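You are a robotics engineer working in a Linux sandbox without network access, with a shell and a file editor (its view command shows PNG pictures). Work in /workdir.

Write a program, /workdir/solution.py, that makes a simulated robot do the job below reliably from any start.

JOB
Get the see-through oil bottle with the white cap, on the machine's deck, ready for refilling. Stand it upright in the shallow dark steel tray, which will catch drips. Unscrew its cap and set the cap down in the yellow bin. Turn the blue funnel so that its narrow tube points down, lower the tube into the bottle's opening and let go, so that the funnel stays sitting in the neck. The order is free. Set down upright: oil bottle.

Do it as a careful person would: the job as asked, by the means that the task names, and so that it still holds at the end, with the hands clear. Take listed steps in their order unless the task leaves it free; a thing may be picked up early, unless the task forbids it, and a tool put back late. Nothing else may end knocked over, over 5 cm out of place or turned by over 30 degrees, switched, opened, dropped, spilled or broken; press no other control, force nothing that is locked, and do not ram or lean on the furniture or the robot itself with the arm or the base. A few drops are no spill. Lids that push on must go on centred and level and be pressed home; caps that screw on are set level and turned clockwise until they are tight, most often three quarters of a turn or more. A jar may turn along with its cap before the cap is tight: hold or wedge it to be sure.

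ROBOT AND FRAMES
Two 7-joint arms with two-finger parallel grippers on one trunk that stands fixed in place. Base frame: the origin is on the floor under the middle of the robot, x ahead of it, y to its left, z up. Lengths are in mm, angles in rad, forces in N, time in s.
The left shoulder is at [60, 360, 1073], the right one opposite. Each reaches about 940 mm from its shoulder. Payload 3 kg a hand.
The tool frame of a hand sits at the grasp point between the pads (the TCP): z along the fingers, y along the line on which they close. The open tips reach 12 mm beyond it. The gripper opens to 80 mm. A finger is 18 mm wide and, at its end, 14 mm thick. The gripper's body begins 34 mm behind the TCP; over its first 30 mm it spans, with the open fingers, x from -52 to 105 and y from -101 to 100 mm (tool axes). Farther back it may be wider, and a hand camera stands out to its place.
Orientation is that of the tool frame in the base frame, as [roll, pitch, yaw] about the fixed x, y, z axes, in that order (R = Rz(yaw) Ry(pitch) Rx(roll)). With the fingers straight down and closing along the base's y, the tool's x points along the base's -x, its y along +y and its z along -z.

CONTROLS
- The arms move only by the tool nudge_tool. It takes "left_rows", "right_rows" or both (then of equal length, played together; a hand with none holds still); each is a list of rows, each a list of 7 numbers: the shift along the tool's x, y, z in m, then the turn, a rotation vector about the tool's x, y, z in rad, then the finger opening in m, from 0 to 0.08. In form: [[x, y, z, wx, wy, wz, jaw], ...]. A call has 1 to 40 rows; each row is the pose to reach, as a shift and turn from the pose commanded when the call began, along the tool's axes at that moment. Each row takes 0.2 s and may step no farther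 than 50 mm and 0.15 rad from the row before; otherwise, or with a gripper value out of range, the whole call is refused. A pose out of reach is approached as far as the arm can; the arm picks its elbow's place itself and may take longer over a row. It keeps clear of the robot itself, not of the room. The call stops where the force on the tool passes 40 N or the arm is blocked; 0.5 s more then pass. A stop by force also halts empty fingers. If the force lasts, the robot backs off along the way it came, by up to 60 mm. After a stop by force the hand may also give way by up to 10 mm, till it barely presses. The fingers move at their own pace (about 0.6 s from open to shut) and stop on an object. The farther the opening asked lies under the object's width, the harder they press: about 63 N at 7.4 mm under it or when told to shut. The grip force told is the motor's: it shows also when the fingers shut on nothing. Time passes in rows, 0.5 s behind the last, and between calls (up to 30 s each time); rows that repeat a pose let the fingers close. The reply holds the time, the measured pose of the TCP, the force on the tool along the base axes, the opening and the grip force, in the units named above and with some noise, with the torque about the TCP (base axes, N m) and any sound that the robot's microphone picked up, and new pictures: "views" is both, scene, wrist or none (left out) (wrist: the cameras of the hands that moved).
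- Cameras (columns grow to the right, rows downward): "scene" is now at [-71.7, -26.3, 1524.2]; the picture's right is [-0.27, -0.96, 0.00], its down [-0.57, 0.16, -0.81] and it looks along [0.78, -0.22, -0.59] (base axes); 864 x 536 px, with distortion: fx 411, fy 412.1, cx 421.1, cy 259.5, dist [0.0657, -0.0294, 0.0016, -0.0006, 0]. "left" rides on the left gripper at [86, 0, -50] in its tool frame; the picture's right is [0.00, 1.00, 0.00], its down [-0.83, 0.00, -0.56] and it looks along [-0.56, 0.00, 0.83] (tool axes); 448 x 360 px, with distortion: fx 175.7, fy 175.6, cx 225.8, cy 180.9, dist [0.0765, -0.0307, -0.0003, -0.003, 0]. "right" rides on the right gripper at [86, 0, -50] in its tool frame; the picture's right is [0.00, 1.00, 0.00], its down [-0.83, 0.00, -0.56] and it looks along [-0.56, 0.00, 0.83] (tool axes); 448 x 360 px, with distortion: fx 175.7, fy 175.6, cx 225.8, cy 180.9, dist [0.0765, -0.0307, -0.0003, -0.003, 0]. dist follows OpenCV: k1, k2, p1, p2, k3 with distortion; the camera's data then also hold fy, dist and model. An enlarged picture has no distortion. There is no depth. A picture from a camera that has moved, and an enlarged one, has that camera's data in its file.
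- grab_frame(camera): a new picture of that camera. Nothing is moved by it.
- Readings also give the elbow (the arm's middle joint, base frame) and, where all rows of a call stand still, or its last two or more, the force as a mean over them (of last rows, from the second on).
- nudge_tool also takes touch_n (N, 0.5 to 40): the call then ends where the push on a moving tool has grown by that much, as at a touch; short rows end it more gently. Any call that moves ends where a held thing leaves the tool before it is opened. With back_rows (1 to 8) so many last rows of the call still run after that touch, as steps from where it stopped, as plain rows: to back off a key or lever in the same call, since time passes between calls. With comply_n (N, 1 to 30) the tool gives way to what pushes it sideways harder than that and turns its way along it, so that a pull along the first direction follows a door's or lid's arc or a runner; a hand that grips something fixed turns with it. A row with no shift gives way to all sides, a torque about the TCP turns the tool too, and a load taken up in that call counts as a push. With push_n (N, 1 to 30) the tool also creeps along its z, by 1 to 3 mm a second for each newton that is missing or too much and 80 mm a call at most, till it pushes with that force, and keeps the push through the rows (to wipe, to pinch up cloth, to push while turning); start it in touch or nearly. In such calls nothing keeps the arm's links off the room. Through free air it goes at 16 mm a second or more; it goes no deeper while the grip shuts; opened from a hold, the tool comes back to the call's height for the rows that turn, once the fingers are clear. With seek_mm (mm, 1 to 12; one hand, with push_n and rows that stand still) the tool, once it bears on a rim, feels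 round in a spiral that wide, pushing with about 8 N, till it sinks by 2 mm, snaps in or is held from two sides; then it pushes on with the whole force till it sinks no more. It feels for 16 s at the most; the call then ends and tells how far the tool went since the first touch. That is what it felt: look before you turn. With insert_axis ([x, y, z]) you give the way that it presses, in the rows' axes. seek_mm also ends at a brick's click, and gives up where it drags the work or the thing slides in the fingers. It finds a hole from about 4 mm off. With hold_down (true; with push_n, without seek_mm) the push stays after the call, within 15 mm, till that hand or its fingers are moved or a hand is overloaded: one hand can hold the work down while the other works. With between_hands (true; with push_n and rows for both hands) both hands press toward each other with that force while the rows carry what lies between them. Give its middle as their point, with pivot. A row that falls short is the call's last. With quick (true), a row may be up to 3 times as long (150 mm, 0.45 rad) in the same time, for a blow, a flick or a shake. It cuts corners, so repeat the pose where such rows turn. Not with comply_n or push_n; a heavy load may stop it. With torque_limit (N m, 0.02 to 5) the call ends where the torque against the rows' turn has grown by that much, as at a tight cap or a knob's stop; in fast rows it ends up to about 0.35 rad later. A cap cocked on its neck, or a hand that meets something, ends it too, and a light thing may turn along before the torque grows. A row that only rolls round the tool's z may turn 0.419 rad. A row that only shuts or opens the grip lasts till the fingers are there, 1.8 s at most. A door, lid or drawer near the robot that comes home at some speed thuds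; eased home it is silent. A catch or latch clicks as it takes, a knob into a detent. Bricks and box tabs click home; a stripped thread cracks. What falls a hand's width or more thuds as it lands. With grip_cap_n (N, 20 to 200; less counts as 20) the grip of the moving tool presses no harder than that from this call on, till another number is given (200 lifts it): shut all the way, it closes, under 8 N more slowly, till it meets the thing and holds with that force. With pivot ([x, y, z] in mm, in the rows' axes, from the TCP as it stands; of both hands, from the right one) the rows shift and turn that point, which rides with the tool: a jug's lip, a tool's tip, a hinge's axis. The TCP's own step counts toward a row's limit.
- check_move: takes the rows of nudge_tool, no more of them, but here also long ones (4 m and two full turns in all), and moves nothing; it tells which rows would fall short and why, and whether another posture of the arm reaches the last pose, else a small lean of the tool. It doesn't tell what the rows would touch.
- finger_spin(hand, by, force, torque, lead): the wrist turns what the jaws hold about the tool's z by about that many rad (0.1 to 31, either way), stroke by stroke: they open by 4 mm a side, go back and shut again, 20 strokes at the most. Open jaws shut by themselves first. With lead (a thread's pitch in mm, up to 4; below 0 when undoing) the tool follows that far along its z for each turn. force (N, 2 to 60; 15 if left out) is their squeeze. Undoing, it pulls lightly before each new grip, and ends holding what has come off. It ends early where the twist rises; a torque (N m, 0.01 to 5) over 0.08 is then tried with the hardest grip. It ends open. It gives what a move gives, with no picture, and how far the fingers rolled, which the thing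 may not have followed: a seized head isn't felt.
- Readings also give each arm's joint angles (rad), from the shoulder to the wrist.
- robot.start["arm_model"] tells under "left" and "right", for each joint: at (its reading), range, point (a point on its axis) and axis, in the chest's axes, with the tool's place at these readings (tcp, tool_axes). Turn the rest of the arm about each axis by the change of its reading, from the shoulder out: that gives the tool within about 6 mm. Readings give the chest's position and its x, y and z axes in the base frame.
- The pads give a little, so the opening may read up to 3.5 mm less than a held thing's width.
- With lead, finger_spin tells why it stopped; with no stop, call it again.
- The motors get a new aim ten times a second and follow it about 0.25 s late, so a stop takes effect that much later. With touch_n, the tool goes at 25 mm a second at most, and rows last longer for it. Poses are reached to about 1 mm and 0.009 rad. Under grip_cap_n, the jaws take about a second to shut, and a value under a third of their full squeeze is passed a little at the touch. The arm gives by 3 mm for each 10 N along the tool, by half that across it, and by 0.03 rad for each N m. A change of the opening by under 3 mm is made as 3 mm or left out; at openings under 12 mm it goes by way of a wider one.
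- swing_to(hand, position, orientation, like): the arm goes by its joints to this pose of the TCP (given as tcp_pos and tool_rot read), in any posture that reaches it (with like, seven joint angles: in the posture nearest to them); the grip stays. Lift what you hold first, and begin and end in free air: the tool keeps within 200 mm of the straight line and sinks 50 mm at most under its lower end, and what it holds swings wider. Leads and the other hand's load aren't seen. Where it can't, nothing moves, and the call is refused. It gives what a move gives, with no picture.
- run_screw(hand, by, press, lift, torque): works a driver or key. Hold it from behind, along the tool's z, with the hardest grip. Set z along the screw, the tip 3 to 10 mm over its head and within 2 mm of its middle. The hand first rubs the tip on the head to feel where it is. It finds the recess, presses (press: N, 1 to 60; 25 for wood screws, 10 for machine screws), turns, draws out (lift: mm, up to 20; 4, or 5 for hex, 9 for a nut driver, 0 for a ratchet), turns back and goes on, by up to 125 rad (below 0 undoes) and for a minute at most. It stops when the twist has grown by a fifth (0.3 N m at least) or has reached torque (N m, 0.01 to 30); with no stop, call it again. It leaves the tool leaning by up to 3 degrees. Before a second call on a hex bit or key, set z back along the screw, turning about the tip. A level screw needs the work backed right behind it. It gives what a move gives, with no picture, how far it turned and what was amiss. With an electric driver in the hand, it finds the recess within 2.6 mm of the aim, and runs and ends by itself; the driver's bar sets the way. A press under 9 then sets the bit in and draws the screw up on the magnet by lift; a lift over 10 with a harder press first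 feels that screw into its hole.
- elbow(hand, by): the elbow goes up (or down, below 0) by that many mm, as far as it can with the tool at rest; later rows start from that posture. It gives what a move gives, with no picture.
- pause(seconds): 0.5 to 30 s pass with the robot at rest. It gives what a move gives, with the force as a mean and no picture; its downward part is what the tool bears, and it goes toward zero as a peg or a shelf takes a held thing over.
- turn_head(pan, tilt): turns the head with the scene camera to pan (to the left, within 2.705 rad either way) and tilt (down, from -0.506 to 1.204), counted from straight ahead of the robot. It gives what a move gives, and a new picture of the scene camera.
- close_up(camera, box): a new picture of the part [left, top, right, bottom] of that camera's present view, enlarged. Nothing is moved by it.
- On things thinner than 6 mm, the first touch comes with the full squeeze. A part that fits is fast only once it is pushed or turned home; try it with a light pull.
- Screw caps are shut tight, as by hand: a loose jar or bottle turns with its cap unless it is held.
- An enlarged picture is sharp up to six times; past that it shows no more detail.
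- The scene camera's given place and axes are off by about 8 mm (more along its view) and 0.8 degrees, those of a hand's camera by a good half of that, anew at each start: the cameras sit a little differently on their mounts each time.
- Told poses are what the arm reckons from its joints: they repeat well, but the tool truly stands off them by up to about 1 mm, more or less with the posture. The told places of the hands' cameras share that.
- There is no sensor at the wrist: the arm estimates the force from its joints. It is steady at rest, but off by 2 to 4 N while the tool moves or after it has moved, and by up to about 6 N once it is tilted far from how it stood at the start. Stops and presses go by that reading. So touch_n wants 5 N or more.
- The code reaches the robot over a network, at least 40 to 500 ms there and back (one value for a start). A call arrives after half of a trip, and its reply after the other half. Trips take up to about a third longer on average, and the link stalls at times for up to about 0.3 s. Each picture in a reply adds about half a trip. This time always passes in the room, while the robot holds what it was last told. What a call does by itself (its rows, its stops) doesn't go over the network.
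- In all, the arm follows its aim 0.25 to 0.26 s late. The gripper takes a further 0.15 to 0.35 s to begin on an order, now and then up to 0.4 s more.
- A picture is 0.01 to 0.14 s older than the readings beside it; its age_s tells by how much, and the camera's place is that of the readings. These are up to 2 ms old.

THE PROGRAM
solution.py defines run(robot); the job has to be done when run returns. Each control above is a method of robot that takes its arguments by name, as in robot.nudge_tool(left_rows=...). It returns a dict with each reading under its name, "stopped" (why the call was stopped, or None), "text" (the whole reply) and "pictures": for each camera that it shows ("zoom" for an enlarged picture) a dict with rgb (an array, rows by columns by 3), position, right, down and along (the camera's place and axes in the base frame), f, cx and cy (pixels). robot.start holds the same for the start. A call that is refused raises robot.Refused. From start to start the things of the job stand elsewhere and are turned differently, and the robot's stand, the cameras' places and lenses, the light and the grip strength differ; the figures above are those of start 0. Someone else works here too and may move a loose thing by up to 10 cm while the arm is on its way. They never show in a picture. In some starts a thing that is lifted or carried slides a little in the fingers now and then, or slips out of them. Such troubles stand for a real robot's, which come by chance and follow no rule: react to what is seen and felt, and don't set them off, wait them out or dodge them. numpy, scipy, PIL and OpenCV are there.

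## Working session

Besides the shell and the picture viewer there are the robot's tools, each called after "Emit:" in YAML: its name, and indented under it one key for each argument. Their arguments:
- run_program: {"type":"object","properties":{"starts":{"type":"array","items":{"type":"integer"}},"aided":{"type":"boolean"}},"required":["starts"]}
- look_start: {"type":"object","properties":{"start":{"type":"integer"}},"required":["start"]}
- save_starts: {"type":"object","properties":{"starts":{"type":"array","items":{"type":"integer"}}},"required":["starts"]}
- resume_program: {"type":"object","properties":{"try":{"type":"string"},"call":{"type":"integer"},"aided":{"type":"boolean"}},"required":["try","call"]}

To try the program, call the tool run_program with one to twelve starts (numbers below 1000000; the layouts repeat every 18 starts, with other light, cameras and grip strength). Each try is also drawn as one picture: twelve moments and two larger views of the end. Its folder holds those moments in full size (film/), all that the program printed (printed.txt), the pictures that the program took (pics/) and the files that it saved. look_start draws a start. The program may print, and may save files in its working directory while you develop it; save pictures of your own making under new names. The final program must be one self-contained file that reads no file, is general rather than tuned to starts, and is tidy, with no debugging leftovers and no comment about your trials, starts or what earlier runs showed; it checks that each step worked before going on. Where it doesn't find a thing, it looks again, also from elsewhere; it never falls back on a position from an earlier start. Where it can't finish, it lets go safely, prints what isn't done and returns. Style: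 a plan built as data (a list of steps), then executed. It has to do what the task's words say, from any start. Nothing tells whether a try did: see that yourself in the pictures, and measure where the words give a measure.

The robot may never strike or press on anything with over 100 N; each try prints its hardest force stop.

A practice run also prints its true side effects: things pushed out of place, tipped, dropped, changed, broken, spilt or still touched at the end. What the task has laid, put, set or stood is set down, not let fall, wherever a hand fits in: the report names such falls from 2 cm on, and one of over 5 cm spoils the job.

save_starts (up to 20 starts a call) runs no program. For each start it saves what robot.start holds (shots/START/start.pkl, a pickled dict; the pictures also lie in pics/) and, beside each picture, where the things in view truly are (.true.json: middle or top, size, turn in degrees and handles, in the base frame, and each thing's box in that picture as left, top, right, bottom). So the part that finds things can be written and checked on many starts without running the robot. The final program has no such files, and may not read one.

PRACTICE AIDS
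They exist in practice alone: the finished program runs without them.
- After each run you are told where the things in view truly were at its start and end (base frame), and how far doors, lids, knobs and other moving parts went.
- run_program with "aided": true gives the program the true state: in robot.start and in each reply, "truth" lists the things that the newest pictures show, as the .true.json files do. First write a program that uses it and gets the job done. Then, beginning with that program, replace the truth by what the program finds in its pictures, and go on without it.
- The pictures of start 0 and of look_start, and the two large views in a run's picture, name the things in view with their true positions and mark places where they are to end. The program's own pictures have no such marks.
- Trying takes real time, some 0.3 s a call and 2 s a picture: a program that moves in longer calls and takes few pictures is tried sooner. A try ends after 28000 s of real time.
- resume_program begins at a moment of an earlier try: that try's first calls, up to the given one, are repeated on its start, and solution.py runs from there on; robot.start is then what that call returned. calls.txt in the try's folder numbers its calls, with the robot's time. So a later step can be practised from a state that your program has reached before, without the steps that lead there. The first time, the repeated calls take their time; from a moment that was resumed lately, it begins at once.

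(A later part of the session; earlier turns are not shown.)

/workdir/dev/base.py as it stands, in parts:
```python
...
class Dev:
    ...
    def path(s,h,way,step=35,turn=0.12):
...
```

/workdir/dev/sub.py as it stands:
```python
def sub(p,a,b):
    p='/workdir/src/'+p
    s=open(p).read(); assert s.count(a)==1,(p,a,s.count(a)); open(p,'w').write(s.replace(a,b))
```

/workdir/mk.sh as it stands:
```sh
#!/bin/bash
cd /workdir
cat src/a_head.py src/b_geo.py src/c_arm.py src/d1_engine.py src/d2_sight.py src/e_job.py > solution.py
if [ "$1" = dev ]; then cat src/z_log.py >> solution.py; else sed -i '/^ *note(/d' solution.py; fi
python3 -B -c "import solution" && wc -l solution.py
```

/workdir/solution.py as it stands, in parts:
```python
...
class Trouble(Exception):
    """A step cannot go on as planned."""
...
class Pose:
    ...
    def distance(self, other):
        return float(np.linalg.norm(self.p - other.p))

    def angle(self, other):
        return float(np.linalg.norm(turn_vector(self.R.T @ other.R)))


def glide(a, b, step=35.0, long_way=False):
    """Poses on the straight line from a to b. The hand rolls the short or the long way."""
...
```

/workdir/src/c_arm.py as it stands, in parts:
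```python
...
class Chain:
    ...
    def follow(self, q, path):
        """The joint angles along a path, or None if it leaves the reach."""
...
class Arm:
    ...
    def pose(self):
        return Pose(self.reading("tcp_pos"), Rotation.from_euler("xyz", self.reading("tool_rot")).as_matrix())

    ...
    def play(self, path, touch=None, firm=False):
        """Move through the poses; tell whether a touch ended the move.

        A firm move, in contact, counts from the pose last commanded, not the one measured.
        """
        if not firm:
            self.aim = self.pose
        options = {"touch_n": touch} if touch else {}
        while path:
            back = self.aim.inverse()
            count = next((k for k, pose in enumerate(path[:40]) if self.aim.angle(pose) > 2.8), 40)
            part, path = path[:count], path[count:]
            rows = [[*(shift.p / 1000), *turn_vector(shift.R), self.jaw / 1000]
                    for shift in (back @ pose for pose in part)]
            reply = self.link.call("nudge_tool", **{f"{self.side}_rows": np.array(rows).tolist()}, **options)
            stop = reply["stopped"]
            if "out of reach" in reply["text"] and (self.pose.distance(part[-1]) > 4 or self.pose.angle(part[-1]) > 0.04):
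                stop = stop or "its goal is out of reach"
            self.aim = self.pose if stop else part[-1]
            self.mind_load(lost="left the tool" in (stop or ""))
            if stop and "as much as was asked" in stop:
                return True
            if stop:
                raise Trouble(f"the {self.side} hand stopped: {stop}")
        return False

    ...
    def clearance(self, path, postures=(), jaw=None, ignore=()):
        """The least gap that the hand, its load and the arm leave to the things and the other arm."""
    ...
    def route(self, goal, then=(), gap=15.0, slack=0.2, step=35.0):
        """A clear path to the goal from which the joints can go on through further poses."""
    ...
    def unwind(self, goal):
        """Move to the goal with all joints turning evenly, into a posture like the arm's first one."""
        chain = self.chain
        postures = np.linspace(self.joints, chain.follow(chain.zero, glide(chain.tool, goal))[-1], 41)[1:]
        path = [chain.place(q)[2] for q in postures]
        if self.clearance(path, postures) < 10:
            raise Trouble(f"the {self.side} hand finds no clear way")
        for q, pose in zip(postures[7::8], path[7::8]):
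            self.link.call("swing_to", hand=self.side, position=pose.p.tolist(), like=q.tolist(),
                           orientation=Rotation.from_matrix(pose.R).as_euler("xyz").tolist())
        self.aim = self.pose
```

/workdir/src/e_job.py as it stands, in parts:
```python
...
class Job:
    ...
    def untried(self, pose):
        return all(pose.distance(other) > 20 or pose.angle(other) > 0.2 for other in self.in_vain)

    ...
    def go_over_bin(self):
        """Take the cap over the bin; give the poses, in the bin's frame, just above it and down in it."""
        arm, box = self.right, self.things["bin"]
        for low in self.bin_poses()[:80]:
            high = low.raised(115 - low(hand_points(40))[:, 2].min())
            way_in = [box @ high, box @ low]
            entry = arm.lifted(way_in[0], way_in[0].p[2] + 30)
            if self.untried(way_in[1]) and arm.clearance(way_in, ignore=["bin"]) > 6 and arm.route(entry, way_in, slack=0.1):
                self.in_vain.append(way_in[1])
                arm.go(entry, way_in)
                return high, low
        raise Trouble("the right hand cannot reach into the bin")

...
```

```bash
cd /workdir && ./mk.sh final && awk 'length>120{print FILENAME": "FNR": "length}' solution.py; grep -n "note\|truth\|print(\|open(\|pickle" solution.py; python3 -m pyflakes solution.py 2>&1 | head; python3 - <<'E'
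import ast,re,collections
s=open('/workdir/solution.py').read()
t=ast.parse(s)
names=set()
for n in ast.walk(t):
    if isinstance(n,(ast.FunctionDef,ast.ClassDef)): names.add(n.name)
    if isinstance(n,ast.Name) and isinstance(n.ctx,ast.Store): names.add(n.id)
    if isinstance(n,ast.Attribute) and isinstance(n.ctx,ast.Store): names.add(n.attr)
    if isinstance(n,ast.alias): names.add((n.asname or n.name))
    if isinstance(n,ast.arg): names.add(n.arg)
c=collections.Counter(re.findall(r'\w+',s))
print([n for n in names if c[n]<2])
E
grep -n -B3 -A3 "^# -----" solution.py | head -80; ls runs | tail -20
```

```text
1448 solution.py
solution.py: 337: 122
solution.py: 942: 121
solution.py: 1266: 125
1429:        print(f"While trying to {step.aim}: {trouble}.")
1448:    print("Not done: " + "; ".join(undone) + "." if undone else "Done.")
python3.13: No module named pyflakes
['__matmul__', 'run', '__call__']
43-    """A step cannot go on as planned."""
44-
45-
46:# ---------------------------------------------------------------- geometry
47-
48-def unit(v):
49-    return np.asarray(v, float) / np.linalg.norm(v)
--
199-    return corner + np.minimum(np.maximum(across, above), 0)
200-
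201-
202:# ---------------------------------------------------------------- arms
203-
204-class Link:
205-    """The robot and its latest readings."""
--
483-        self.aim = self.pose
484-
485-
486:# ---------------------------------------------------------------- pictures
487-
488-YELLOW, BLUE, WHITE = np.array([(0.4, 0.4, -0.8), (-0.9, -0.1, 1.0), (-0.1, 0.0, 0.8)])
489-TINTS = {"machine": YELLOW, "bin": YELLOW, "funnel": BLUE, "cap": WHITE, "fingers": -YELLOW}
--
840-        return self.accept(pictures, name, fits) or any(self.track(one, name, tool) for one in singly(pictures))
841-
842-
843:# ---------------------------------------------------------------- grasps
844-# Each generator yields grasps, the handiest first, with the poses that the hand must reach from there.
845-
846-def handiest(arm, grasps, count):
--
935-FUNNEL_BY_RIM = Grip("funnel", rim_grasps, 36, (EMPTY_WIDTH, 8))
936-
937-
938:# ---------------------------------------------------------------- the job
939-
940-# Where the hands go to look over the deck: the side, the tool's place, its heading and its pitch.
941-VIEWS = [("right", (690, -400, 1250), 0, 86), ("right", (690, -130, 1250), 0, 86), ("left", (690, 170, 1250), 0, 86),
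--
1398-        return all(not arm.load and arm.clearance([arm.pose]) > 100 for arm in self.arms)
1399-
1400-
1401:# ---------------------------------------------------------------- the plan
1402-
1403-# A step's aim, what to do, the check that it is done, the things to be known, those that may be in hand,
1404-# and the checks that have to hold before.
045_start291
045_start292
045_start293
045_start294
046_start293
047_start293
048_start293
049_start293
050_start288
050_start295
050_start296
050_start297
050_start298
050_start299
050_start300
050_start301
050_start302
050_start303
050_start306
050_start324
```

```bash
cd /workdir && cat dev/sub.py && python3 - <<'E'
import sys; sys.path.insert(0,'dev')
from sub import sub
sub('c_arm.py','''            if "out of reach" in reply["text"] and (self.pose.distance(part[-1]) > 4 or self.pose.angle(part[-1]) > 0.04):
''','''            short = self.pose.distance(part[-1]) > 4 or self.pose.angle(part[-1]) > 0.04
            if short and "out of reach" in reply["text"]:
''')
sub('c_arm.py','''        postures = np.linspace(self.joints, chain.follow(chain.zero, glide(chain.tool, goal))[-1], 41)[1:]
        path''','''        from_first = chain.follow(chain.zero, glide(chain.tool, goal))
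        if not from_first:
            raise Trouble(f"the {self.side} hand cannot reach its goal")
        postures = np.linspace(self.joints, from_first[-1], 41)[1:]
        path''')
sub('e_job.py','''VIEWS = [("right", (690, -400, 1250), 0, 86), ("right", (690, -130, 1250), 0, 86), ("left", (690, 170, 1250), 0, 86),
         ("right", (800, -480, 1180), -20, 90), ("right", (790, -230, 1180), 20, 90), ("left", (790, 60, 1200), -20, 90),
         ("right", (620, -330, 1180), 0, 70), ("left", (620, 300, 1180), -30, 70)]''','''VIEWS = [("right", (690, -400, 1250), 0, 86), ("right", (690, -130, 1250), 0, 86),
         ("left", (690, 170, 1250), 0, 86), ("right", (800, -480, 1180), -20, 90),
         ("right", (790, -230, 1180), 20, 90), ("left", (790, 60, 1200), -20, 90),
         ("right", (620, -330, 1180), 0, 70), ("left", (620, 300, 1180), -30, 70)]''')
sub('e_job.py','''            if self.untried(way_in[1]) and arm.clearance(way_in, ignore=["bin"]) > 6 and arm.route(entry, way_in, slack=0.1):
''','''            if (self.untried(way_in[1]) and arm.clearance(way_in, ignore=["bin"]) > 6
                    and arm.route(entry, way_in, slack=0.1)):
''')
E
./mk.sh final && awk 'length>120{print FILENAME": "FNR": "length}' solution.py; tail -30 solution.py; cp solution.py dev/final_v1.py
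```

```text
def sub(p,a,b):
    p='/workdir/src/'+p
    s=open(p).read(); assert s.count(a)==1,(p,a,s.count(a)); open(p,'w').write(s.replace(a,b))
1454 solution.py


def attempt(job, step, count):
    """Try a step once. After trouble, draw back. Every other time, also empty the hands and look afresh."""
    try:
        job.survey(*step.needs)
        if not step.done(job):
            job.free_hands(keep=step.holds)
            step.do(job)
    except Trouble as trouble:
        print(f"While trying to {step.aim}: {trouble}.")
        with suppress(Trouble):
            job.step_back()
            if count % 2 == 0:
                job.sight.doubted.update(name for name in step.needs if job.rests(name))
                job.free_hands()


def run(robot):
    """Work on the first step that is due and not done, till none is left or its attempts are used up."""
    job, attempts = Job(robot), Counter()
    while True:
        due = [step for step in PLAN if attempts[step] < ATTEMPTS and not step.done(job)
               and all(check(job) for check in step.after)]
        if not due:
            break
        attempts[due[0]] += 1
        attempt(job, due[0], attempts[due[0]])
    undone = [step.aim for step in PLAN if not step.done(job)]
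    print("Not done: " + "; ".join(undone) + "." if undone else "Done.")
```

Emit:
run_program:
  starts: [400,401,402,403,404,405,406,407,408,409,410,411]

```text
start 400: the program ran to its end; ended at 299 s after 134 calls; force stops 0; side effects: none; picture: runs/051_start400/film.png
truly, at the start (base frame, mm): lube oil bottle middle [749.0, -203.0, 959.0], turned -124.0 degrees; purge tray middle [792.0, 147.0, 880.0], turned 85.0 degrees; yellow regrind bin middle [878.0, -424.0, 910.0], turned -161.0 degrees; funnel middle [810.0, -70.0, 922.0], turned -90.0 degrees; oil bottle top [749.0, -203.0, 864.0], turned -124.0 degrees; lube oil bottle cap middle [749.0, -203.0, 1053.0], turned -124.0 degrees
truly, at the end (base frame, mm): lube oil bottle middle [739.0, 131.0, 963.0], turned -101.0 degrees; purge tray middle [792.0, 147.0, 880.0], turned 85.0 degrees; yellow regrind bin middle [878.0, -424.0, 910.0], turned -161.0 degrees; funnel middle [740.0, 141.0, 1070.0], turned 87.0 degrees; oil bottle top [739.0, 131.0, 868.0], turned -101.0 degrees
truly, parts that move: injection unit slides from 0 (shut) to 240 (open) mm: 0 at the start, 0 to 0 on the way, 0 at the end
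Done.

start 401: the program ran to its end; ended at 299 s after 139 calls; force stops 0; side effects: none; picture: runs/051_start401/film.png
truly, at the start (base frame, mm): lube oil bottle middle [793.0, -277.0, 959.0], turned -95.0 degrees; purge tray middle [840.0, 150.0, 880.0], turned 0.0 degrees; yellow regrind bin middle [804.0, -458.0, 910.0], turned 116.0 degrees; funnel middle [945.0, -158.0, 922.0], turned -136.0 degrees; oil bottle top [793.0, -277.0, 864.0], turned -95.0 degrees; lube oil bottle cap middle [793.0, -277.0, 1053.0], turned -95.0 degrees
truly, at the end (base frame, mm): lube oil bottle middle [797.0, 53.0, 963.0], turned -68.0 degrees; purge tray middle [840.0, 150.0, 880.0], turned 0.0 degrees; yellow regrind bin middle [804.0, -458.0, 910.0], turned 116.0 degrees; funnel middle [787.0, 54.0, 1070.0], turned 174.0 degrees; oil bottle top [797.0, 53.0, 868.0], turned -68.0 degrees
truly, parts that move: injection unit slides from 0 (shut) to 240 (open) mm: 0 at the start, 0 to 0 on the way, 0 at the end
Done.

start 402: the program ran to its end; ended at 308 s after 136 calls; force stops 0; side effects: none; picture: runs/051_start402/film.png
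truly, at the start (base frame, mm): lube oil bottle middle [767.0, -259.0, 959.0], turned 117.0 degrees; purge tray middle [836.0, 69.0, 880.0], turned -117.0 degrees; yellow regrind bin middle [893.0, -429.0, 910.0], turned -83.0 degrees; funnel middle [933.0, -174.0, 922.0], turned 4.0 degrees; oil bottle top [767.0, -259.0, 864.0], turned 117.0 degrees; lube oil bottle cap middle [767.0, -259.0, 1053.0], turned 117.0 degrees
truly, at the end (base frame, mm): lube oil bottle middle [794.0, 41.0, 963.0], turned 130.0 degrees; purge tray middle [836.0, 69.0, 880.0], turned -117.0 degrees; yellow regrind bin middle [893.0, -429.0, 910.0], turned -83.0 degrees; funnel middle [800.0, 49.0, 1070.0], turned 49.0 degrees; oil bottle top [794.0, 41.0, 868.0], turned 130.0 degrees
truly, parts that move: injection unit slides from 0 (shut) to 240 (open) mm: 0 at the start, 0 to 0 on the way, 0 at the end
Done.

start 403: the program ran to its end; ended at 281 s after 132 calls; force stops 0; side effects: none; picture: runs/051_start403/film.png
truly, at the start (base frame, mm): lube oil bottle middle [675.0, -261.0, 959.0], turned -45.0 degrees; purge tray middle [772.0, 174.0, 880.0], turned -95.0 degrees; yellow regrind bin middle [832.0, -497.0, 910.0], turned 50.0 degrees; funnel middle [900.0, -158.0, 922.0], turned 94.0 degrees; oil bottle top [675.0, -261.0, 864.0], turned -45.0 degrees; lube oil bottle cap middle [675.0, -261.0, 1053.0], turned -45.0 degrees; work gloves middle [768.0, 448.0, 873.0], turned -85.0 degrees
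truly, at the end (base frame, mm): lube oil bottle middle [733.0, 132.0, 963.0], turned -23.0 degrees; purge tray middle [772.0, 174.0, 880.0], turned -95.0 degrees; yellow regrind bin middle [832.0, -497.0, 910.0], turned 50.0 degrees; funnel middle [741.0, 126.0, 1070.0], turned -41.0 degrees; oil bottle top [733.0, 132.0, 868.0], turned -23.0 degrees; work gloves middle [768.0, 448.0, 873.0], turned -85.0 degrees
truly, parts that move: injection unit slides from 0 (shut) to 240 (open) mm: 0 at the start, 0 to 0 on the way, 0 at the end
Done.

start 404: the program ran to its end; ended at 280 s after 134 calls; force stops 0; side effects: none; picture: runs/051_start404/film.png
truly, at the start (base frame, mm): lube oil bottle middle [909.0, -129.0, 959.0], turned -6.0 degrees; purge tray middle [790.0, 150.0, 880.0], turned 0.0 degrees; yellow regrind bin middle [805.0, -499.0, 910.0], turned -74.0 degrees; funnel middle [760.0, -70.0, 922.0], turned -90.0 degrees; oil bottle top [909.0, -129.0, 864.0], turned -6.0 degrees
truly, at the end (base frame, mm): lube oil bottle middle [747.0, 113.0, 963.0], turned 8.0 degrees; purge tray middle [790.0, 150.0, 880.0], turned 0.0 degrees; yellow regrind bin middle [805.0, -499.0, 910.0], turned -74.0 degrees; funnel middle [737.0, 113.0, 1070.0], turned -179.0 degrees; oil bottle top [747.0, 113.0, 868.0], turned 8.0 degrees; work gloves middle [768.0, 448.0, 873.0], turned -85.0 degrees
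truly, parts that move: injection unit slides from 0 (shut) to 240 (open) mm: 0 at the start, 0 to 0 on the way, 0 at the end
Done.

start 405: the program ran to its end; ended at 375 s after 173 calls; force stops 0; side effects: none; picture: runs/051_start405/film.png
truly, at the start (base frame, mm): lube oil bottle middle [692.0, -79.0, 959.0], turned 68.0 degrees; purge tray middle [851.0, 109.0, 880.0], turned -86.0 degrees; yellow regrind bin middle [744.0, -347.0, 910.0], turned -5.0 degrees; funnel middle [877.0, -119.0, 922.0], turned -29.0 degrees; oil bottle top [692.0, -79.0, 864.0], turned 68.0 degrees; lube oil bottle cap middle [692.0, -79.0, 1053.0], turned 68.0 degrees
truly, at the end (base frame, mm): lube oil bottle middle [773.0, 72.0, 963.0], turned 70.0 degrees; purge tray middle [851.0, 109.0, 880.0], turned -86.0 degrees; yellow regrind bin middle [768.0, -428.0, 910.0], turned -5.0 degrees; funnel middle [777.0, 82.0, 1070.0], turned 69.0 degrees; oil bottle top [773.0, 72.0, 868.0], turned 70.0 degrees; work gloves middle [768.0, 448.0, 873.0], turned -85.0 degrees
truly, parts that move: injection unit slides from 0 (shut) to 240 (open) mm: 0 at the start, 0 to 0 on the way, 0 at the end
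While trying to set the cap down in the bin: the cap has slipped out of the right hand.
While trying to set the cap down in the bin: the left hand has no room to grip the cap.
While trying to set the cap down in the bin: the left hand has no room to grip the cap.
While trying to set the cap down in the bin: the left hand has no room to grip the cap.
While trying to set the cap down in the bin: the left hand has no room to grip the cap.
Not done: set the cap down in the bin.

start 406: the program ran to its end; ended at 323 s after 134 calls; force stops 0; side effects: none; picture: runs/051_start406/film.png
truly, at the start (base frame, mm): lube oil bottle middle [900.0, -132.0, 959.0], turned 120.0 degrees; purge tray middle [760.0, 165.0, 880.0], turned -81.0 degrees; yellow regrind bin middle [742.0, -408.0, 910.0], turned 124.0 degrees; funnel middle [760.0, -70.0, 922.0], turned -90.0 degrees; oil bottle top [900.0, -132.0, 864.0], turned 120.0 degrees; lube oil bottle cap middle [900.0, -132.0, 1053.0], turned 120.0 degrees
truly, at the end (base frame, mm): lube oil bottle middle [730.0, 146.0, 963.0], turned 143.0 degrees; purge tray middle [760.0, 165.0, 880.0], turned -81.0 degrees; yellow regrind bin middle [742.0, -408.0, 910.0], turned 124.0 degrees; funnel middle [720.0, 147.0, 1070.0], turned 175.0 degrees; oil bottle top [730.0, 146.0, 868.0], turned 143.0 degrees; work gloves middle [768.0, 448.0, 873.0], turned -85.0 degrees
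truly, parts that move: injection unit slides from 0 (shut) to 240 (open) mm: 0 at the start, 0 to 0 on the way, 0 at the end
Done.

start 407: the program ran to its end; ended at 294 s after 139 calls; force stops 0; side effects: none; picture: runs/051_start407/film.png
truly, at the start (base frame, mm): lube oil bottle middle [743.0, -326.0, 959.0], turned -16.0 degrees; purge tray middle [790.0, 200.0, 880.0], turned 0.0 degrees; yellow regrind bin middle [760.0, -529.0, 910.0], turned 32.0 degrees; funnel middle [766.0, -135.0, 922.0], turned 118.0 degrees; oil bottle top [743.0, -326.0, 864.0], turned -16.0 degrees; lube oil bottle cap middle [743.0, -326.0, 1053.0], turned -16.0 degrees
truly, at the end (base frame, mm): lube oil bottle middle [745.0, 120.0, 963.0], turned 19.0 degrees; purge tray middle [790.0, 200.0, 880.0], turned 0.0 degrees; yellow regrind bin middle [760.0, -529.0, 910.0], turned 32.0 degrees; funnel middle [747.0, 110.0, 1070.0], turned -75.0 degrees; oil bottle top [745.0, 120.0, 868.0], turned 19.0 degrees; work gloves middle [768.0, 498.0, 873.0], turned -85.0 degrees
Done.

start 408: the program ran to its end; ended at 331 s after 143 calls; force stops 0; side effects: none; picture: runs/051_start408/film.png
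truly, at the start (base frame, mm): lube oil bottle middle [948.0, -171.0, 959.0], turned 87.0 degrees; purge tray middle [891.0, 176.0, 880.0], turned -87.0 degrees; yellow regrind bin middle [828.0, -356.0, 910.0], turned 97.0 degrees; funnel middle [810.0, -20.0, 922.0], turned -90.0 degrees; oil bottle top [948.0, -171.0, 864.0], turned 87.0 degrees
truly, at the end (base frame, mm): lube oil bottle middle [786.0, 123.0, 963.0], turned 110.0 degrees; purge tray middle [891.0, 176.0, 880.0], turned -87.0 degrees; yellow regrind bin middle [828.0, -356.0, 910.0], turned 97.0 degrees; funnel middle [776.0, 123.0, 1070.0], turned -178.0 degrees; oil bottle top [786.0, 123.0, 868.0], turned 110.0 degrees
truly, parts that move: injection unit slides from 0 (shut) to 240 (open) mm: 0 at the start, 0 to 0 on the way, 0 at the end
Done.

start 409: the program ran to its end; ended at 323 s after 138 calls; force stops 0; side effects: none; picture: runs/051_start409/film.png
truly, at the start (base frame, mm): lube oil bottle middle [778.0, -368.0, 959.0], turned -9.0 degrees; purge tray middle [840.0, 150.0, 880.0], turned 0.0 degrees; yellow regrind bin middle [941.0, -451.0, 910.0], turned 79.0 degrees; funnel middle [941.0, -236.0, 922.0], turned 39.0 degrees; oil bottle top [778.0, -368.0, 864.0], turned -9.0 degrees; lube oil bottle cap middle [778.0, -368.0, 1053.0], turned -9.0 degrees
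truly, at the end (base frame, mm): lube oil bottle middle [795.0, 56.0, 963.0], turned 22.0 degrees; purge tray middle [840.0, 150.0, 880.0], turned 0.0 degrees; yellow regrind bin middle [941.0, -451.0, 910.0], turned 79.0 degrees; funnel middle [805.0, 55.0, 1070.0], turned -4.0 degrees; oil bottle top [795.0, 56.0, 868.0], turned 22.0 degrees
truly, parts that move: injection unit slides from 0 (shut) to 240 (open) mm: 0 at the start, 0 to 0 on the way, 0 at the end
While trying to seat the funnel in the neck: the funnel is not to be seen.
Done.

start 410: the program ran to its end; ended at 287 s after 132 calls; force stops 0; side effects: none; picture: runs/051_start410/film.png
truly, at the start (base frame, mm): lube oil bottle middle [810.0, -251.0, 959.0], turned 126.0 degrees; purge tray middle [890.0, 100.0, 880.0], turned 0.0 degrees; yellow regrind bin middle [919.0, -591.0, 910.0], turned -45.0 degrees; funnel middle [860.0, -120.0, 922.0], turned -90.0 degrees; oil bottle top [810.0, -251.0, 864.0], turned 126.0 degrees; lube oil bottle cap middle [810.0, -251.0, 1053.0], turned 126.0 degrees
truly, at the end (base frame, mm): lube oil bottle middle [849.0, 37.0, 963.0], turned 139.0 degrees; purge tray middle [890.0, 100.0, 880.0], turned 0.0 degrees; yellow regrind bin middle [919.0, -591.0, 910.0], turned -45.0 degrees; funnel middle [848.0, 47.0, 1070.0], turned 92.0 degrees; oil bottle top [849.0, 37.0, 868.0], turned 139.0 degrees
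Done.

start 411: the program ran to its end; ended at 314 s after 145 calls; force stops 0; side effects: none; picture: runs/051_start411/film.png
truly, at the start (base frame, mm): lube oil bottle middle [888.0, -201.0, 959.0], turned -73.0 degrees; purge tray middle [840.0, 150.0, 880.0], turned 0.0 degrees; yellow regrind bin middle [916.0, -460.0, 910.0], turned 8.0 degrees; funnel middle [746.0, -148.0, 922.0], turned 89.0 degrees; oil bottle top [888.0, -201.0, 864.0], turned -73.0 degrees; lube oil bottle cap middle [888.0, -201.0, 1053.0], turned -73.0 degrees
truly, at the end (base frame, mm): lube oil bottle middle [794.0, 59.0, 963.0], turned -55.0 degrees; purge tray middle [840.0, 150.0, 880.0], turned 0.0 degrees; yellow regrind bin middle [916.0, -460.0, 910.0], turned 8.0 degrees; funnel middle [801.0, 51.0, 1070.0], turned -48.0 degrees; oil bottle top [794.0, 59.0, 868.0], turned -55.0 degrees
truly, parts that move: injection unit slides from 0 (shut) to 240 (open) mm: 0 at the start, 0 to 0 on the way, 0 at the end
Done.
```

View /workdir/runs/051_start405/film.png

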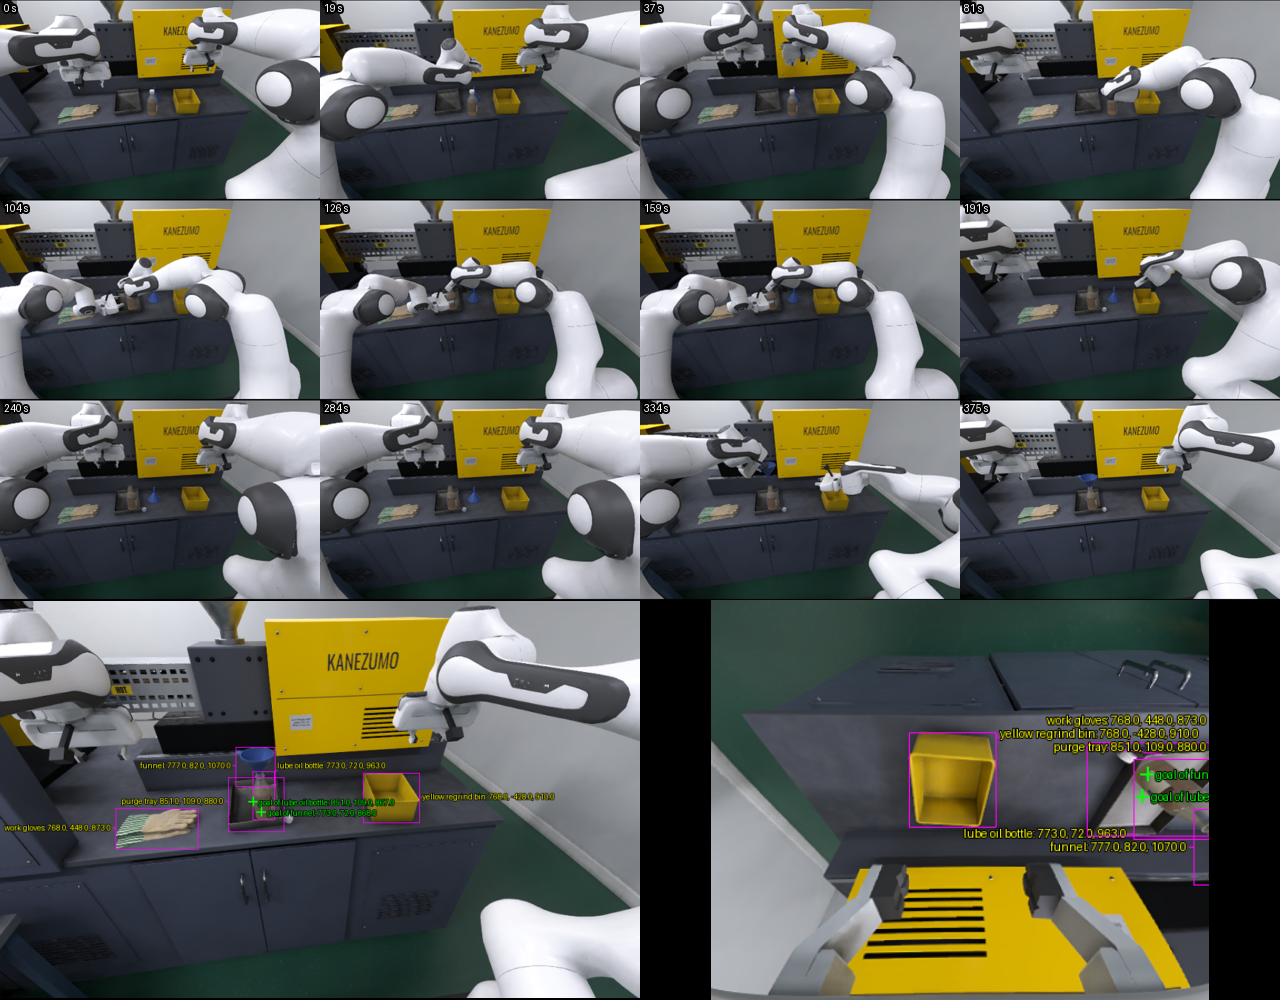

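```bash
cd /workdir && ls runs/051_start405 runs/051_start405/pics runs/051_start405/film && cat runs/051_start405/calls.txt | cut -c1-200 | sed -n 60,180p
```

```text
runs/051_start405:
calls.txt
film
film.png
pics
printed.txt
solution.py

runs/051_start405/film:
00_0s.png
01_19s.png
02_37s.png
03_81s.png
04_104s.png
05_126s.png
06_159s.png
07_191s.png
08_240s.png
09_284s.png
10_334s.png
11_375s.png

runs/051_start405/pics:
000_left.json
000_left.png
000_right.json
000_right.png
000_scene.json
000_scene.png
003_right.json
003_right.png
007_zoom.json
007_zoom.png
014_zoom.json
014_zoom.png
020_right.json
020_right.png
022_right.json
022_right.png
025_left.json
025_left.png
029_right.json
029_right.png
033_right.json
033_right.png
039_right.json
039_right.png
040_left.json
040_left.png
048_right.json
048_right.png
052_left.json
052_left.png
056_left.json
056_left.png
058_right.json
058_right.png
098_left.json
098_left.png
110_right.json
110_right.png
113_right.json
113_right.png
115_right.json
115_right.png
117_right.json
117_right.png
120_left.json
120_left.png
128_right.json
128_right.png
130_right.json
130_right.png
133_left.json
133_left.png
146_right.json
146_right.png
148_right.json
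148_right.png
150_left.json
150_left.png
158_right.json
158_right.png
162_right.json
162_right.png
167_right.json
167_right.png
170_right.json
170_right.png
171_left.json
171_left.png
174_right.json
174_right.png
175_left.json
175_left.png
180_left.json
180_left.png
185_left.json
185_left.png
186_right.json
186_right.png
188_left.json
188_left.png
189_right.json
189_right.png
200_left.json
200_left.png
201_right.json
201_right.png
60 144.2 s nudge_tool
61 145.5 s nudge_tool
62 146.4 s nudge_tool
63 148.1 s nudge_tool
64 150.9 s nudge_tool
65 152.8 s nudge_tool
66 155.5 s nudge_tool
67 156.8 s nudge_tool
68 157.6 s nudge_tool
69 159.3 s nudge_tool
70 162.1 s nudge_tool
71 164.0 s nudge_tool
72 166.7 s nudge_tool
73 167.9 s nudge_tool
74 170.0 s nudge_tool
75 171.1 s nudge_tool
76 173.6 s nudge_tool
77 175.9 s nudge_tool
78 176.0 s grab_frame
79 181.4 s nudge_tool
80 184.0 s nudge_tool
81 185.9 s nudge_tool
82 187.8 s nudge_tool
83 189.6 s nudge_tool
84 191.1 s nudge_tool
85 193.4 s nudge_tool
86 194.3 s nudge_tool
87 197.3 s nudge_tool
88 197.4 s grab_frame
89 202.9 s nudge_tool
90 203.0 s grab_frame
91 210.0 s nudge_tool
92 210.1 s grab_frame
93 212.6 s nudge_tool
94 212.7 s grab_frame
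95 215.1 s nudge_tool
96 215.3 s grab_frame
97 240.4 s nudge_tool
98 242.5 s nudge_tool
99 243.9 s nudge_tool
100 244.8 s nudge_tool
101 247.2 s nudge_tool
102 248.8 s nudge_tool
103 248.9 s grab_frame
104 251.3 s nudge_tool
105 251.5 s grab_frame
106 253.9 s nudge_tool
107 254.1 s grab_frame
108 257.6 s nudge_tool
109 259.8 s nudge_tool
110 261.2 s nudge_tool
111 262.2 s nudge_tool
112 264.5 s nudge_tool
113 266.1 s nudge_tool
114 268.4 s nudge_tool
115 269.9 s nudge_tool
116 270.8 s nudge_tool
117 271.6 s nudge_tool
118 273.2 s nudge_tool
119 273.4 s grab_frame
120 275.8 s nudge_tool
121 276.0 s grab_frame
122 278.5 s nudge_tool
123 278.7 s grab_frame
124 282.1 s nudge_tool
125 283.9 s nudge_tool
126 285.4 s nudge_tool
127 286.3 s nudge_tool
128 288.6 s nudge_tool
129 293.4 s nudge_tool
130 293.5 s grab_frame
131 297.0 s nudge_tool
132 299.3 s nudge_tool
133 299.5 s grab_frame
134 301.6 s nudge_tool
135 302.7 s nudge_tool
136 304.9 s nudge_tool
137 310.5 s nudge_tool
138 310.7 s grab_frame
139 315.7 s nudge_tool
140 315.9 s grab_frame
141 316.1 s grab_frame
142 318.6 s nudge_tool
143 321.1 s nudge_tool
144 321.2 s grab_frame
145 321.5 s grab_frame
146 323.8 s nudge_tool
147 325.6 s nudge_tool
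148 327.5 s nudge_tool
149 329.5 s nudge_tool
150 329.7 s grab_frame
151 333.6 s nudge_tool
152 341.5 s nudge_tool
153 343.1 s nudge_tool
154 343.3 s grab_frame
155 343.5 s grab_frame
156 345.3 s nudge_tool
157 345.5 s grab_frame
158 345.7 s grab_frame
159 351.2 s nudge_tool
160 352.0 s nudge_tool
161 353.4 s nudge_tool
162 355.3 s nudge_tool
163 357.0 s nudge_tool
164 358.7 s nudge_tool
165 360.6 s nudge_tool
166 362.4 s nudge_tool
167 364.7 s nudge_tool
168 364.9 s grab_frame
169 365.1 s grab_frame
170 367.3 s nudge_tool
171 369.2 s nudge_tool
172 372.4 s nudge_tool
173 374.9 s nudge_tool
```

```bash
cd /workdir && python3 - <<'E'
from PIL import Image
d='runs/051_start405/'
ims=[Image.open(d+'pics/'+n).convert('RGB') for n in ('115_right.png','117_right.png','120_left.png','130_right.png')]
W=Image.new('RGB',(1792,1440))
for k,i in enumerate(ims): W.paste(i.resize((896,720)),(896*(k%2),720*(k//2)))
W.resize((1400,1125)).save('/tmp/a.png')
E
ls dev
```

```text
ba.pkl
ba.py
base.py
droptest.py
e1.py
e2.py
e3.py
e4.py
e5.py
e6.py
e7.py
e8.py
f1.py
f2.py
final_v1.py
g1.py
g2.py
g3.py
g4.py
k2.py
k3.py
k4.py
k5.out
k5.py
kin.py
meas.py
mont.py
off.py
qq.py
qs.py
queue.txt
sliptest.py
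sm.sh
st.py
sub.py
t220.py
t256.py
tbin.py
tl.py
ttop.py
tz.py
vw.py
```

View /tmp/a.png

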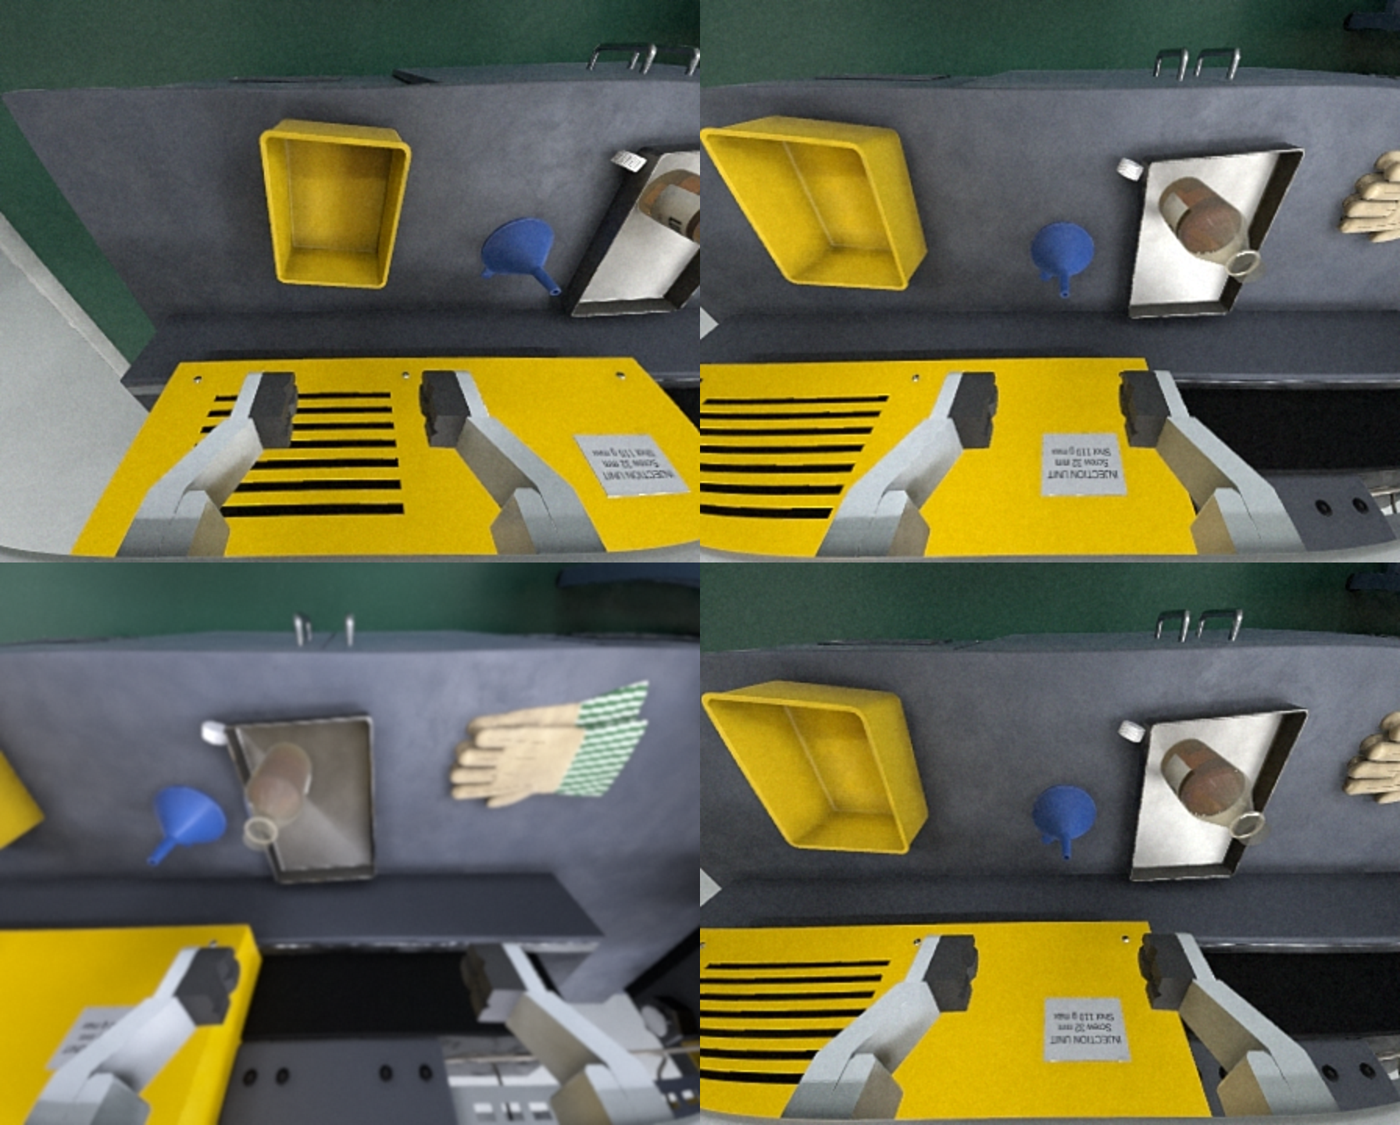

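```bash
cd /workdir && cat dev/droptest.py; echo ------; cat dev/st.py; echo -----; cat dev/sliptest.py | head -60; echo ----; cat dev/mont.py; grep -l "slipped" runs/0[3-5]*/printed.txt | while read f; do echo $f $(grep -c . $f) $(head -1 $f | cut -c1-120) / $(tail -1 $f); done
```

```text
def run(robot):
    import pickle
    q=_queue()
    tilt,z,spin=map(float,q)
    d=pickle.load(open('/workdir/runs/036_start278/s079.pkl','rb')); d0=pickle.load(open('/workdir/runs/036_start278/s000.pkl','rb'))
    now=dict(robot.start); robot.start=d0['readings']
    job=Job(robot); job.link.readings.update(now); job.things.update({k:Pose(*v) for k,v in d['things'].items()})
    for a in job.arms: a.aim=a.pose; a.jaw=d['arms'][a.side]['jaw']
    r=job.right; R=r.pose.R
    h=heading_of(r.pose.z)
    R=pointing(h-30+spin,45+tilt)
    r.move(Pose([770,-50,1130],R)); r.move(Pose([790,-200,z],R))
    rows=[[*(r.pose.R.T@np.array([0,-0.035*k,0])),0,0,0,0.0 if k<1 else 0.045] for k in range(1,6)]
    robot.nudge_tool(right_rows=rows); robot.pause(seconds=4)
    rep=robot.nudge_tool(right_rows=[[0,0,-0.04,0,0,0,0.045]],views='both')
    print(q,[ (t['centre'],t['tilt']) for t in rep['truth'] if t['name'].endswith('cap')])
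------
"""load a state dump into a Job with a fake robot"""
import pickle, sys, numpy as np
sys.path.insert(0,'/workdir')
import solution as S
from solution import *
class Fake:
    class Refused(Exception): pass
    def __init__(s,start): s.start=start
def job_from(path):
    d=pickle.load(open(path,'rb'))
    import os
    d0=pickle.load(open(os.path.join(os.path.dirname(path),'s000.pkl'),'rb'))
    job=S.Job(Fake(d0['readings']))
    job.link.readings.update(d['readings'])
    job.things.update({k:Pose(*v) for k,v in d['things'].items()})
    job.capped=d['capped']
    for a in (job.left,job.right):
        e=d['arms'][a.side]; a.mount=Pose(*e['mount']); a.load=e['load']; a.inhand=e['inhand'] and Pose(*e['inhand']); a.jaw=e['jaw']; a.aim=a.pose
    job.uncalibrated=[]
    return job
import glob, os, cv2
exec(open('/workdir/dev/off.py').read().split("def true_pose")[1].split("def hand_blinds")[0].join(["def true_pose",""]))
NAMES={'bottle':'lube oil bottle','cap':'lube oil bottle cap','funnel':'funnel','tray':'purge tray','bin':'yellow regrind bin'}
def pic_of(run,n):
    """picture of call n with the run's calibrated mount"""
    f=glob.glob(f'/workdir/runs/{run}/v{n:03d}_*.pkl')[0]; d=pickle.load(open(f,'rb')); h='left' if '_left' in os.path.basename(f) else 'right'; l=d['last']
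    st=pickle.load(open(sorted(glob.glob(f'/workdir/runs/{run}/s[0-9]*.pkl'))[-1],'rb'))
    tool=Pose(l[h+'_tcp_pos'],Rotation.from_euler('xyz',l[h+'_tool_rot']).as_matrix())
    p=Picture(d['pic'],tool@Pose(*st['arms'][h]['mount']),[tool(b) for b in (*fingers(l[h+'_gripper_width'],1.5),PALM+[3,0,1])])
    p.T={t['name']:t for t in l.get('truth',[])}; p.f_=f; p.tool=tool
    return p
def truth(p,name): return true_pose(name,{'T':p.T,'f':p.f_})
-----

def run(robot):
    import pickle
    q=_queue()
    jaw,z,dx=map(float,q)
    d=pickle.load(open('/workdir/runs/045_start293/s085.pkl','rb')); d0=pickle.load(open('/workdir/runs/045_start293/s000.pkl','rb'))
    now=dict(robot.start); robot.start=d0['readings']
    job=Job(robot); job.link.readings.update(now); job.things.update({k:Pose(*v) for k,v in d['things'].items()})
    for a in job.arms: a.aim=a.pose; a.jaw=d['arms'][a.side]['jaw']
    r=job.right; r.hold('cap'); r.jaw=jaw
    try:
        r.carry_level(job.things['bin'].p+[dx,0,0],z)
    except Trouble as e: print(e)
    print(q,r.pose.p,r.width,r.reading('grasp_force'))
    for k in range(3):
        rep=robot.nudge_tool(left_rows=[[0,0,0,0,0,0,0.08]],views='scene')
        print(rep['clock'],[ (t['centre'],t['tilt']) for t in rep['truth'] if t['name'].endswith('cap')])
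----
import sys
from PIL import Image
out=sys.argv[1]; cols=int(sys.argv[2]); fs=sys.argv[3:]
ims=[Image.open(f).convert('RGB') for f in fs]
w=max(i.width for i in ims); h=max(i.height for i in ims)
rows=(len(ims)+cols-1)//cols
m=Image.new('RGB',(w*cols,h*rows))
for k,i in enumerate(ims): m.paste(i,((k%cols)*w,(k//cols)*h))
if m.width>2000: m=m.resize((2000,int(m.height*2000/m.width)),Image.LANCZOS)
m.save(out)
runs/030_start218/printed.txt 6 While trying to stand the bottle in the tray: the bottle has slipped out of the right hand. / Not done: stand the bottle in the tray; unscrew the cap; set the cap down in the bin; turn the funnel over; seat the funnel in the neck.
runs/030_start219/printed.txt 6 While trying to stand the bottle in the tray: the bottle has slipped out of the right hand. / Not done: stand the bottle in the tray; unscrew the cap; set the cap down in the bin; turn the funnel over; seat the funnel in the neck.
runs/030_start220/printed.txt 5 While trying to stand the bottle in the tray: the bottle has slipped out of the right hand. / Done.
runs/030_start221/printed.txt 2 While trying to stand the bottle in the tray: the bottle has slipped out of the right hand. / Done.
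runs/036_start278/printed.txt 6 While trying to set the cap down in the bin: the cap has slipped out of the right hand. / Not done: set the cap down in the bin.
runs/045_start293/printed.txt 7 While trying to set the cap down in the bin: the cap has slipped out of the right hand. / Not done: set the cap down in the bin.
runs/046_start293/printed.txt 5 the cap has slipped out of the right hand / 194.1 []
runs/048_start293/printed.txt 5 the cap has slipped out of the right hand / 193.2 []
runs/051_start405/printed.txt 6 While trying to set the cap down in the bin: the cap has slipped out of the right hand. / Not done: set the cap down in the bin.
```

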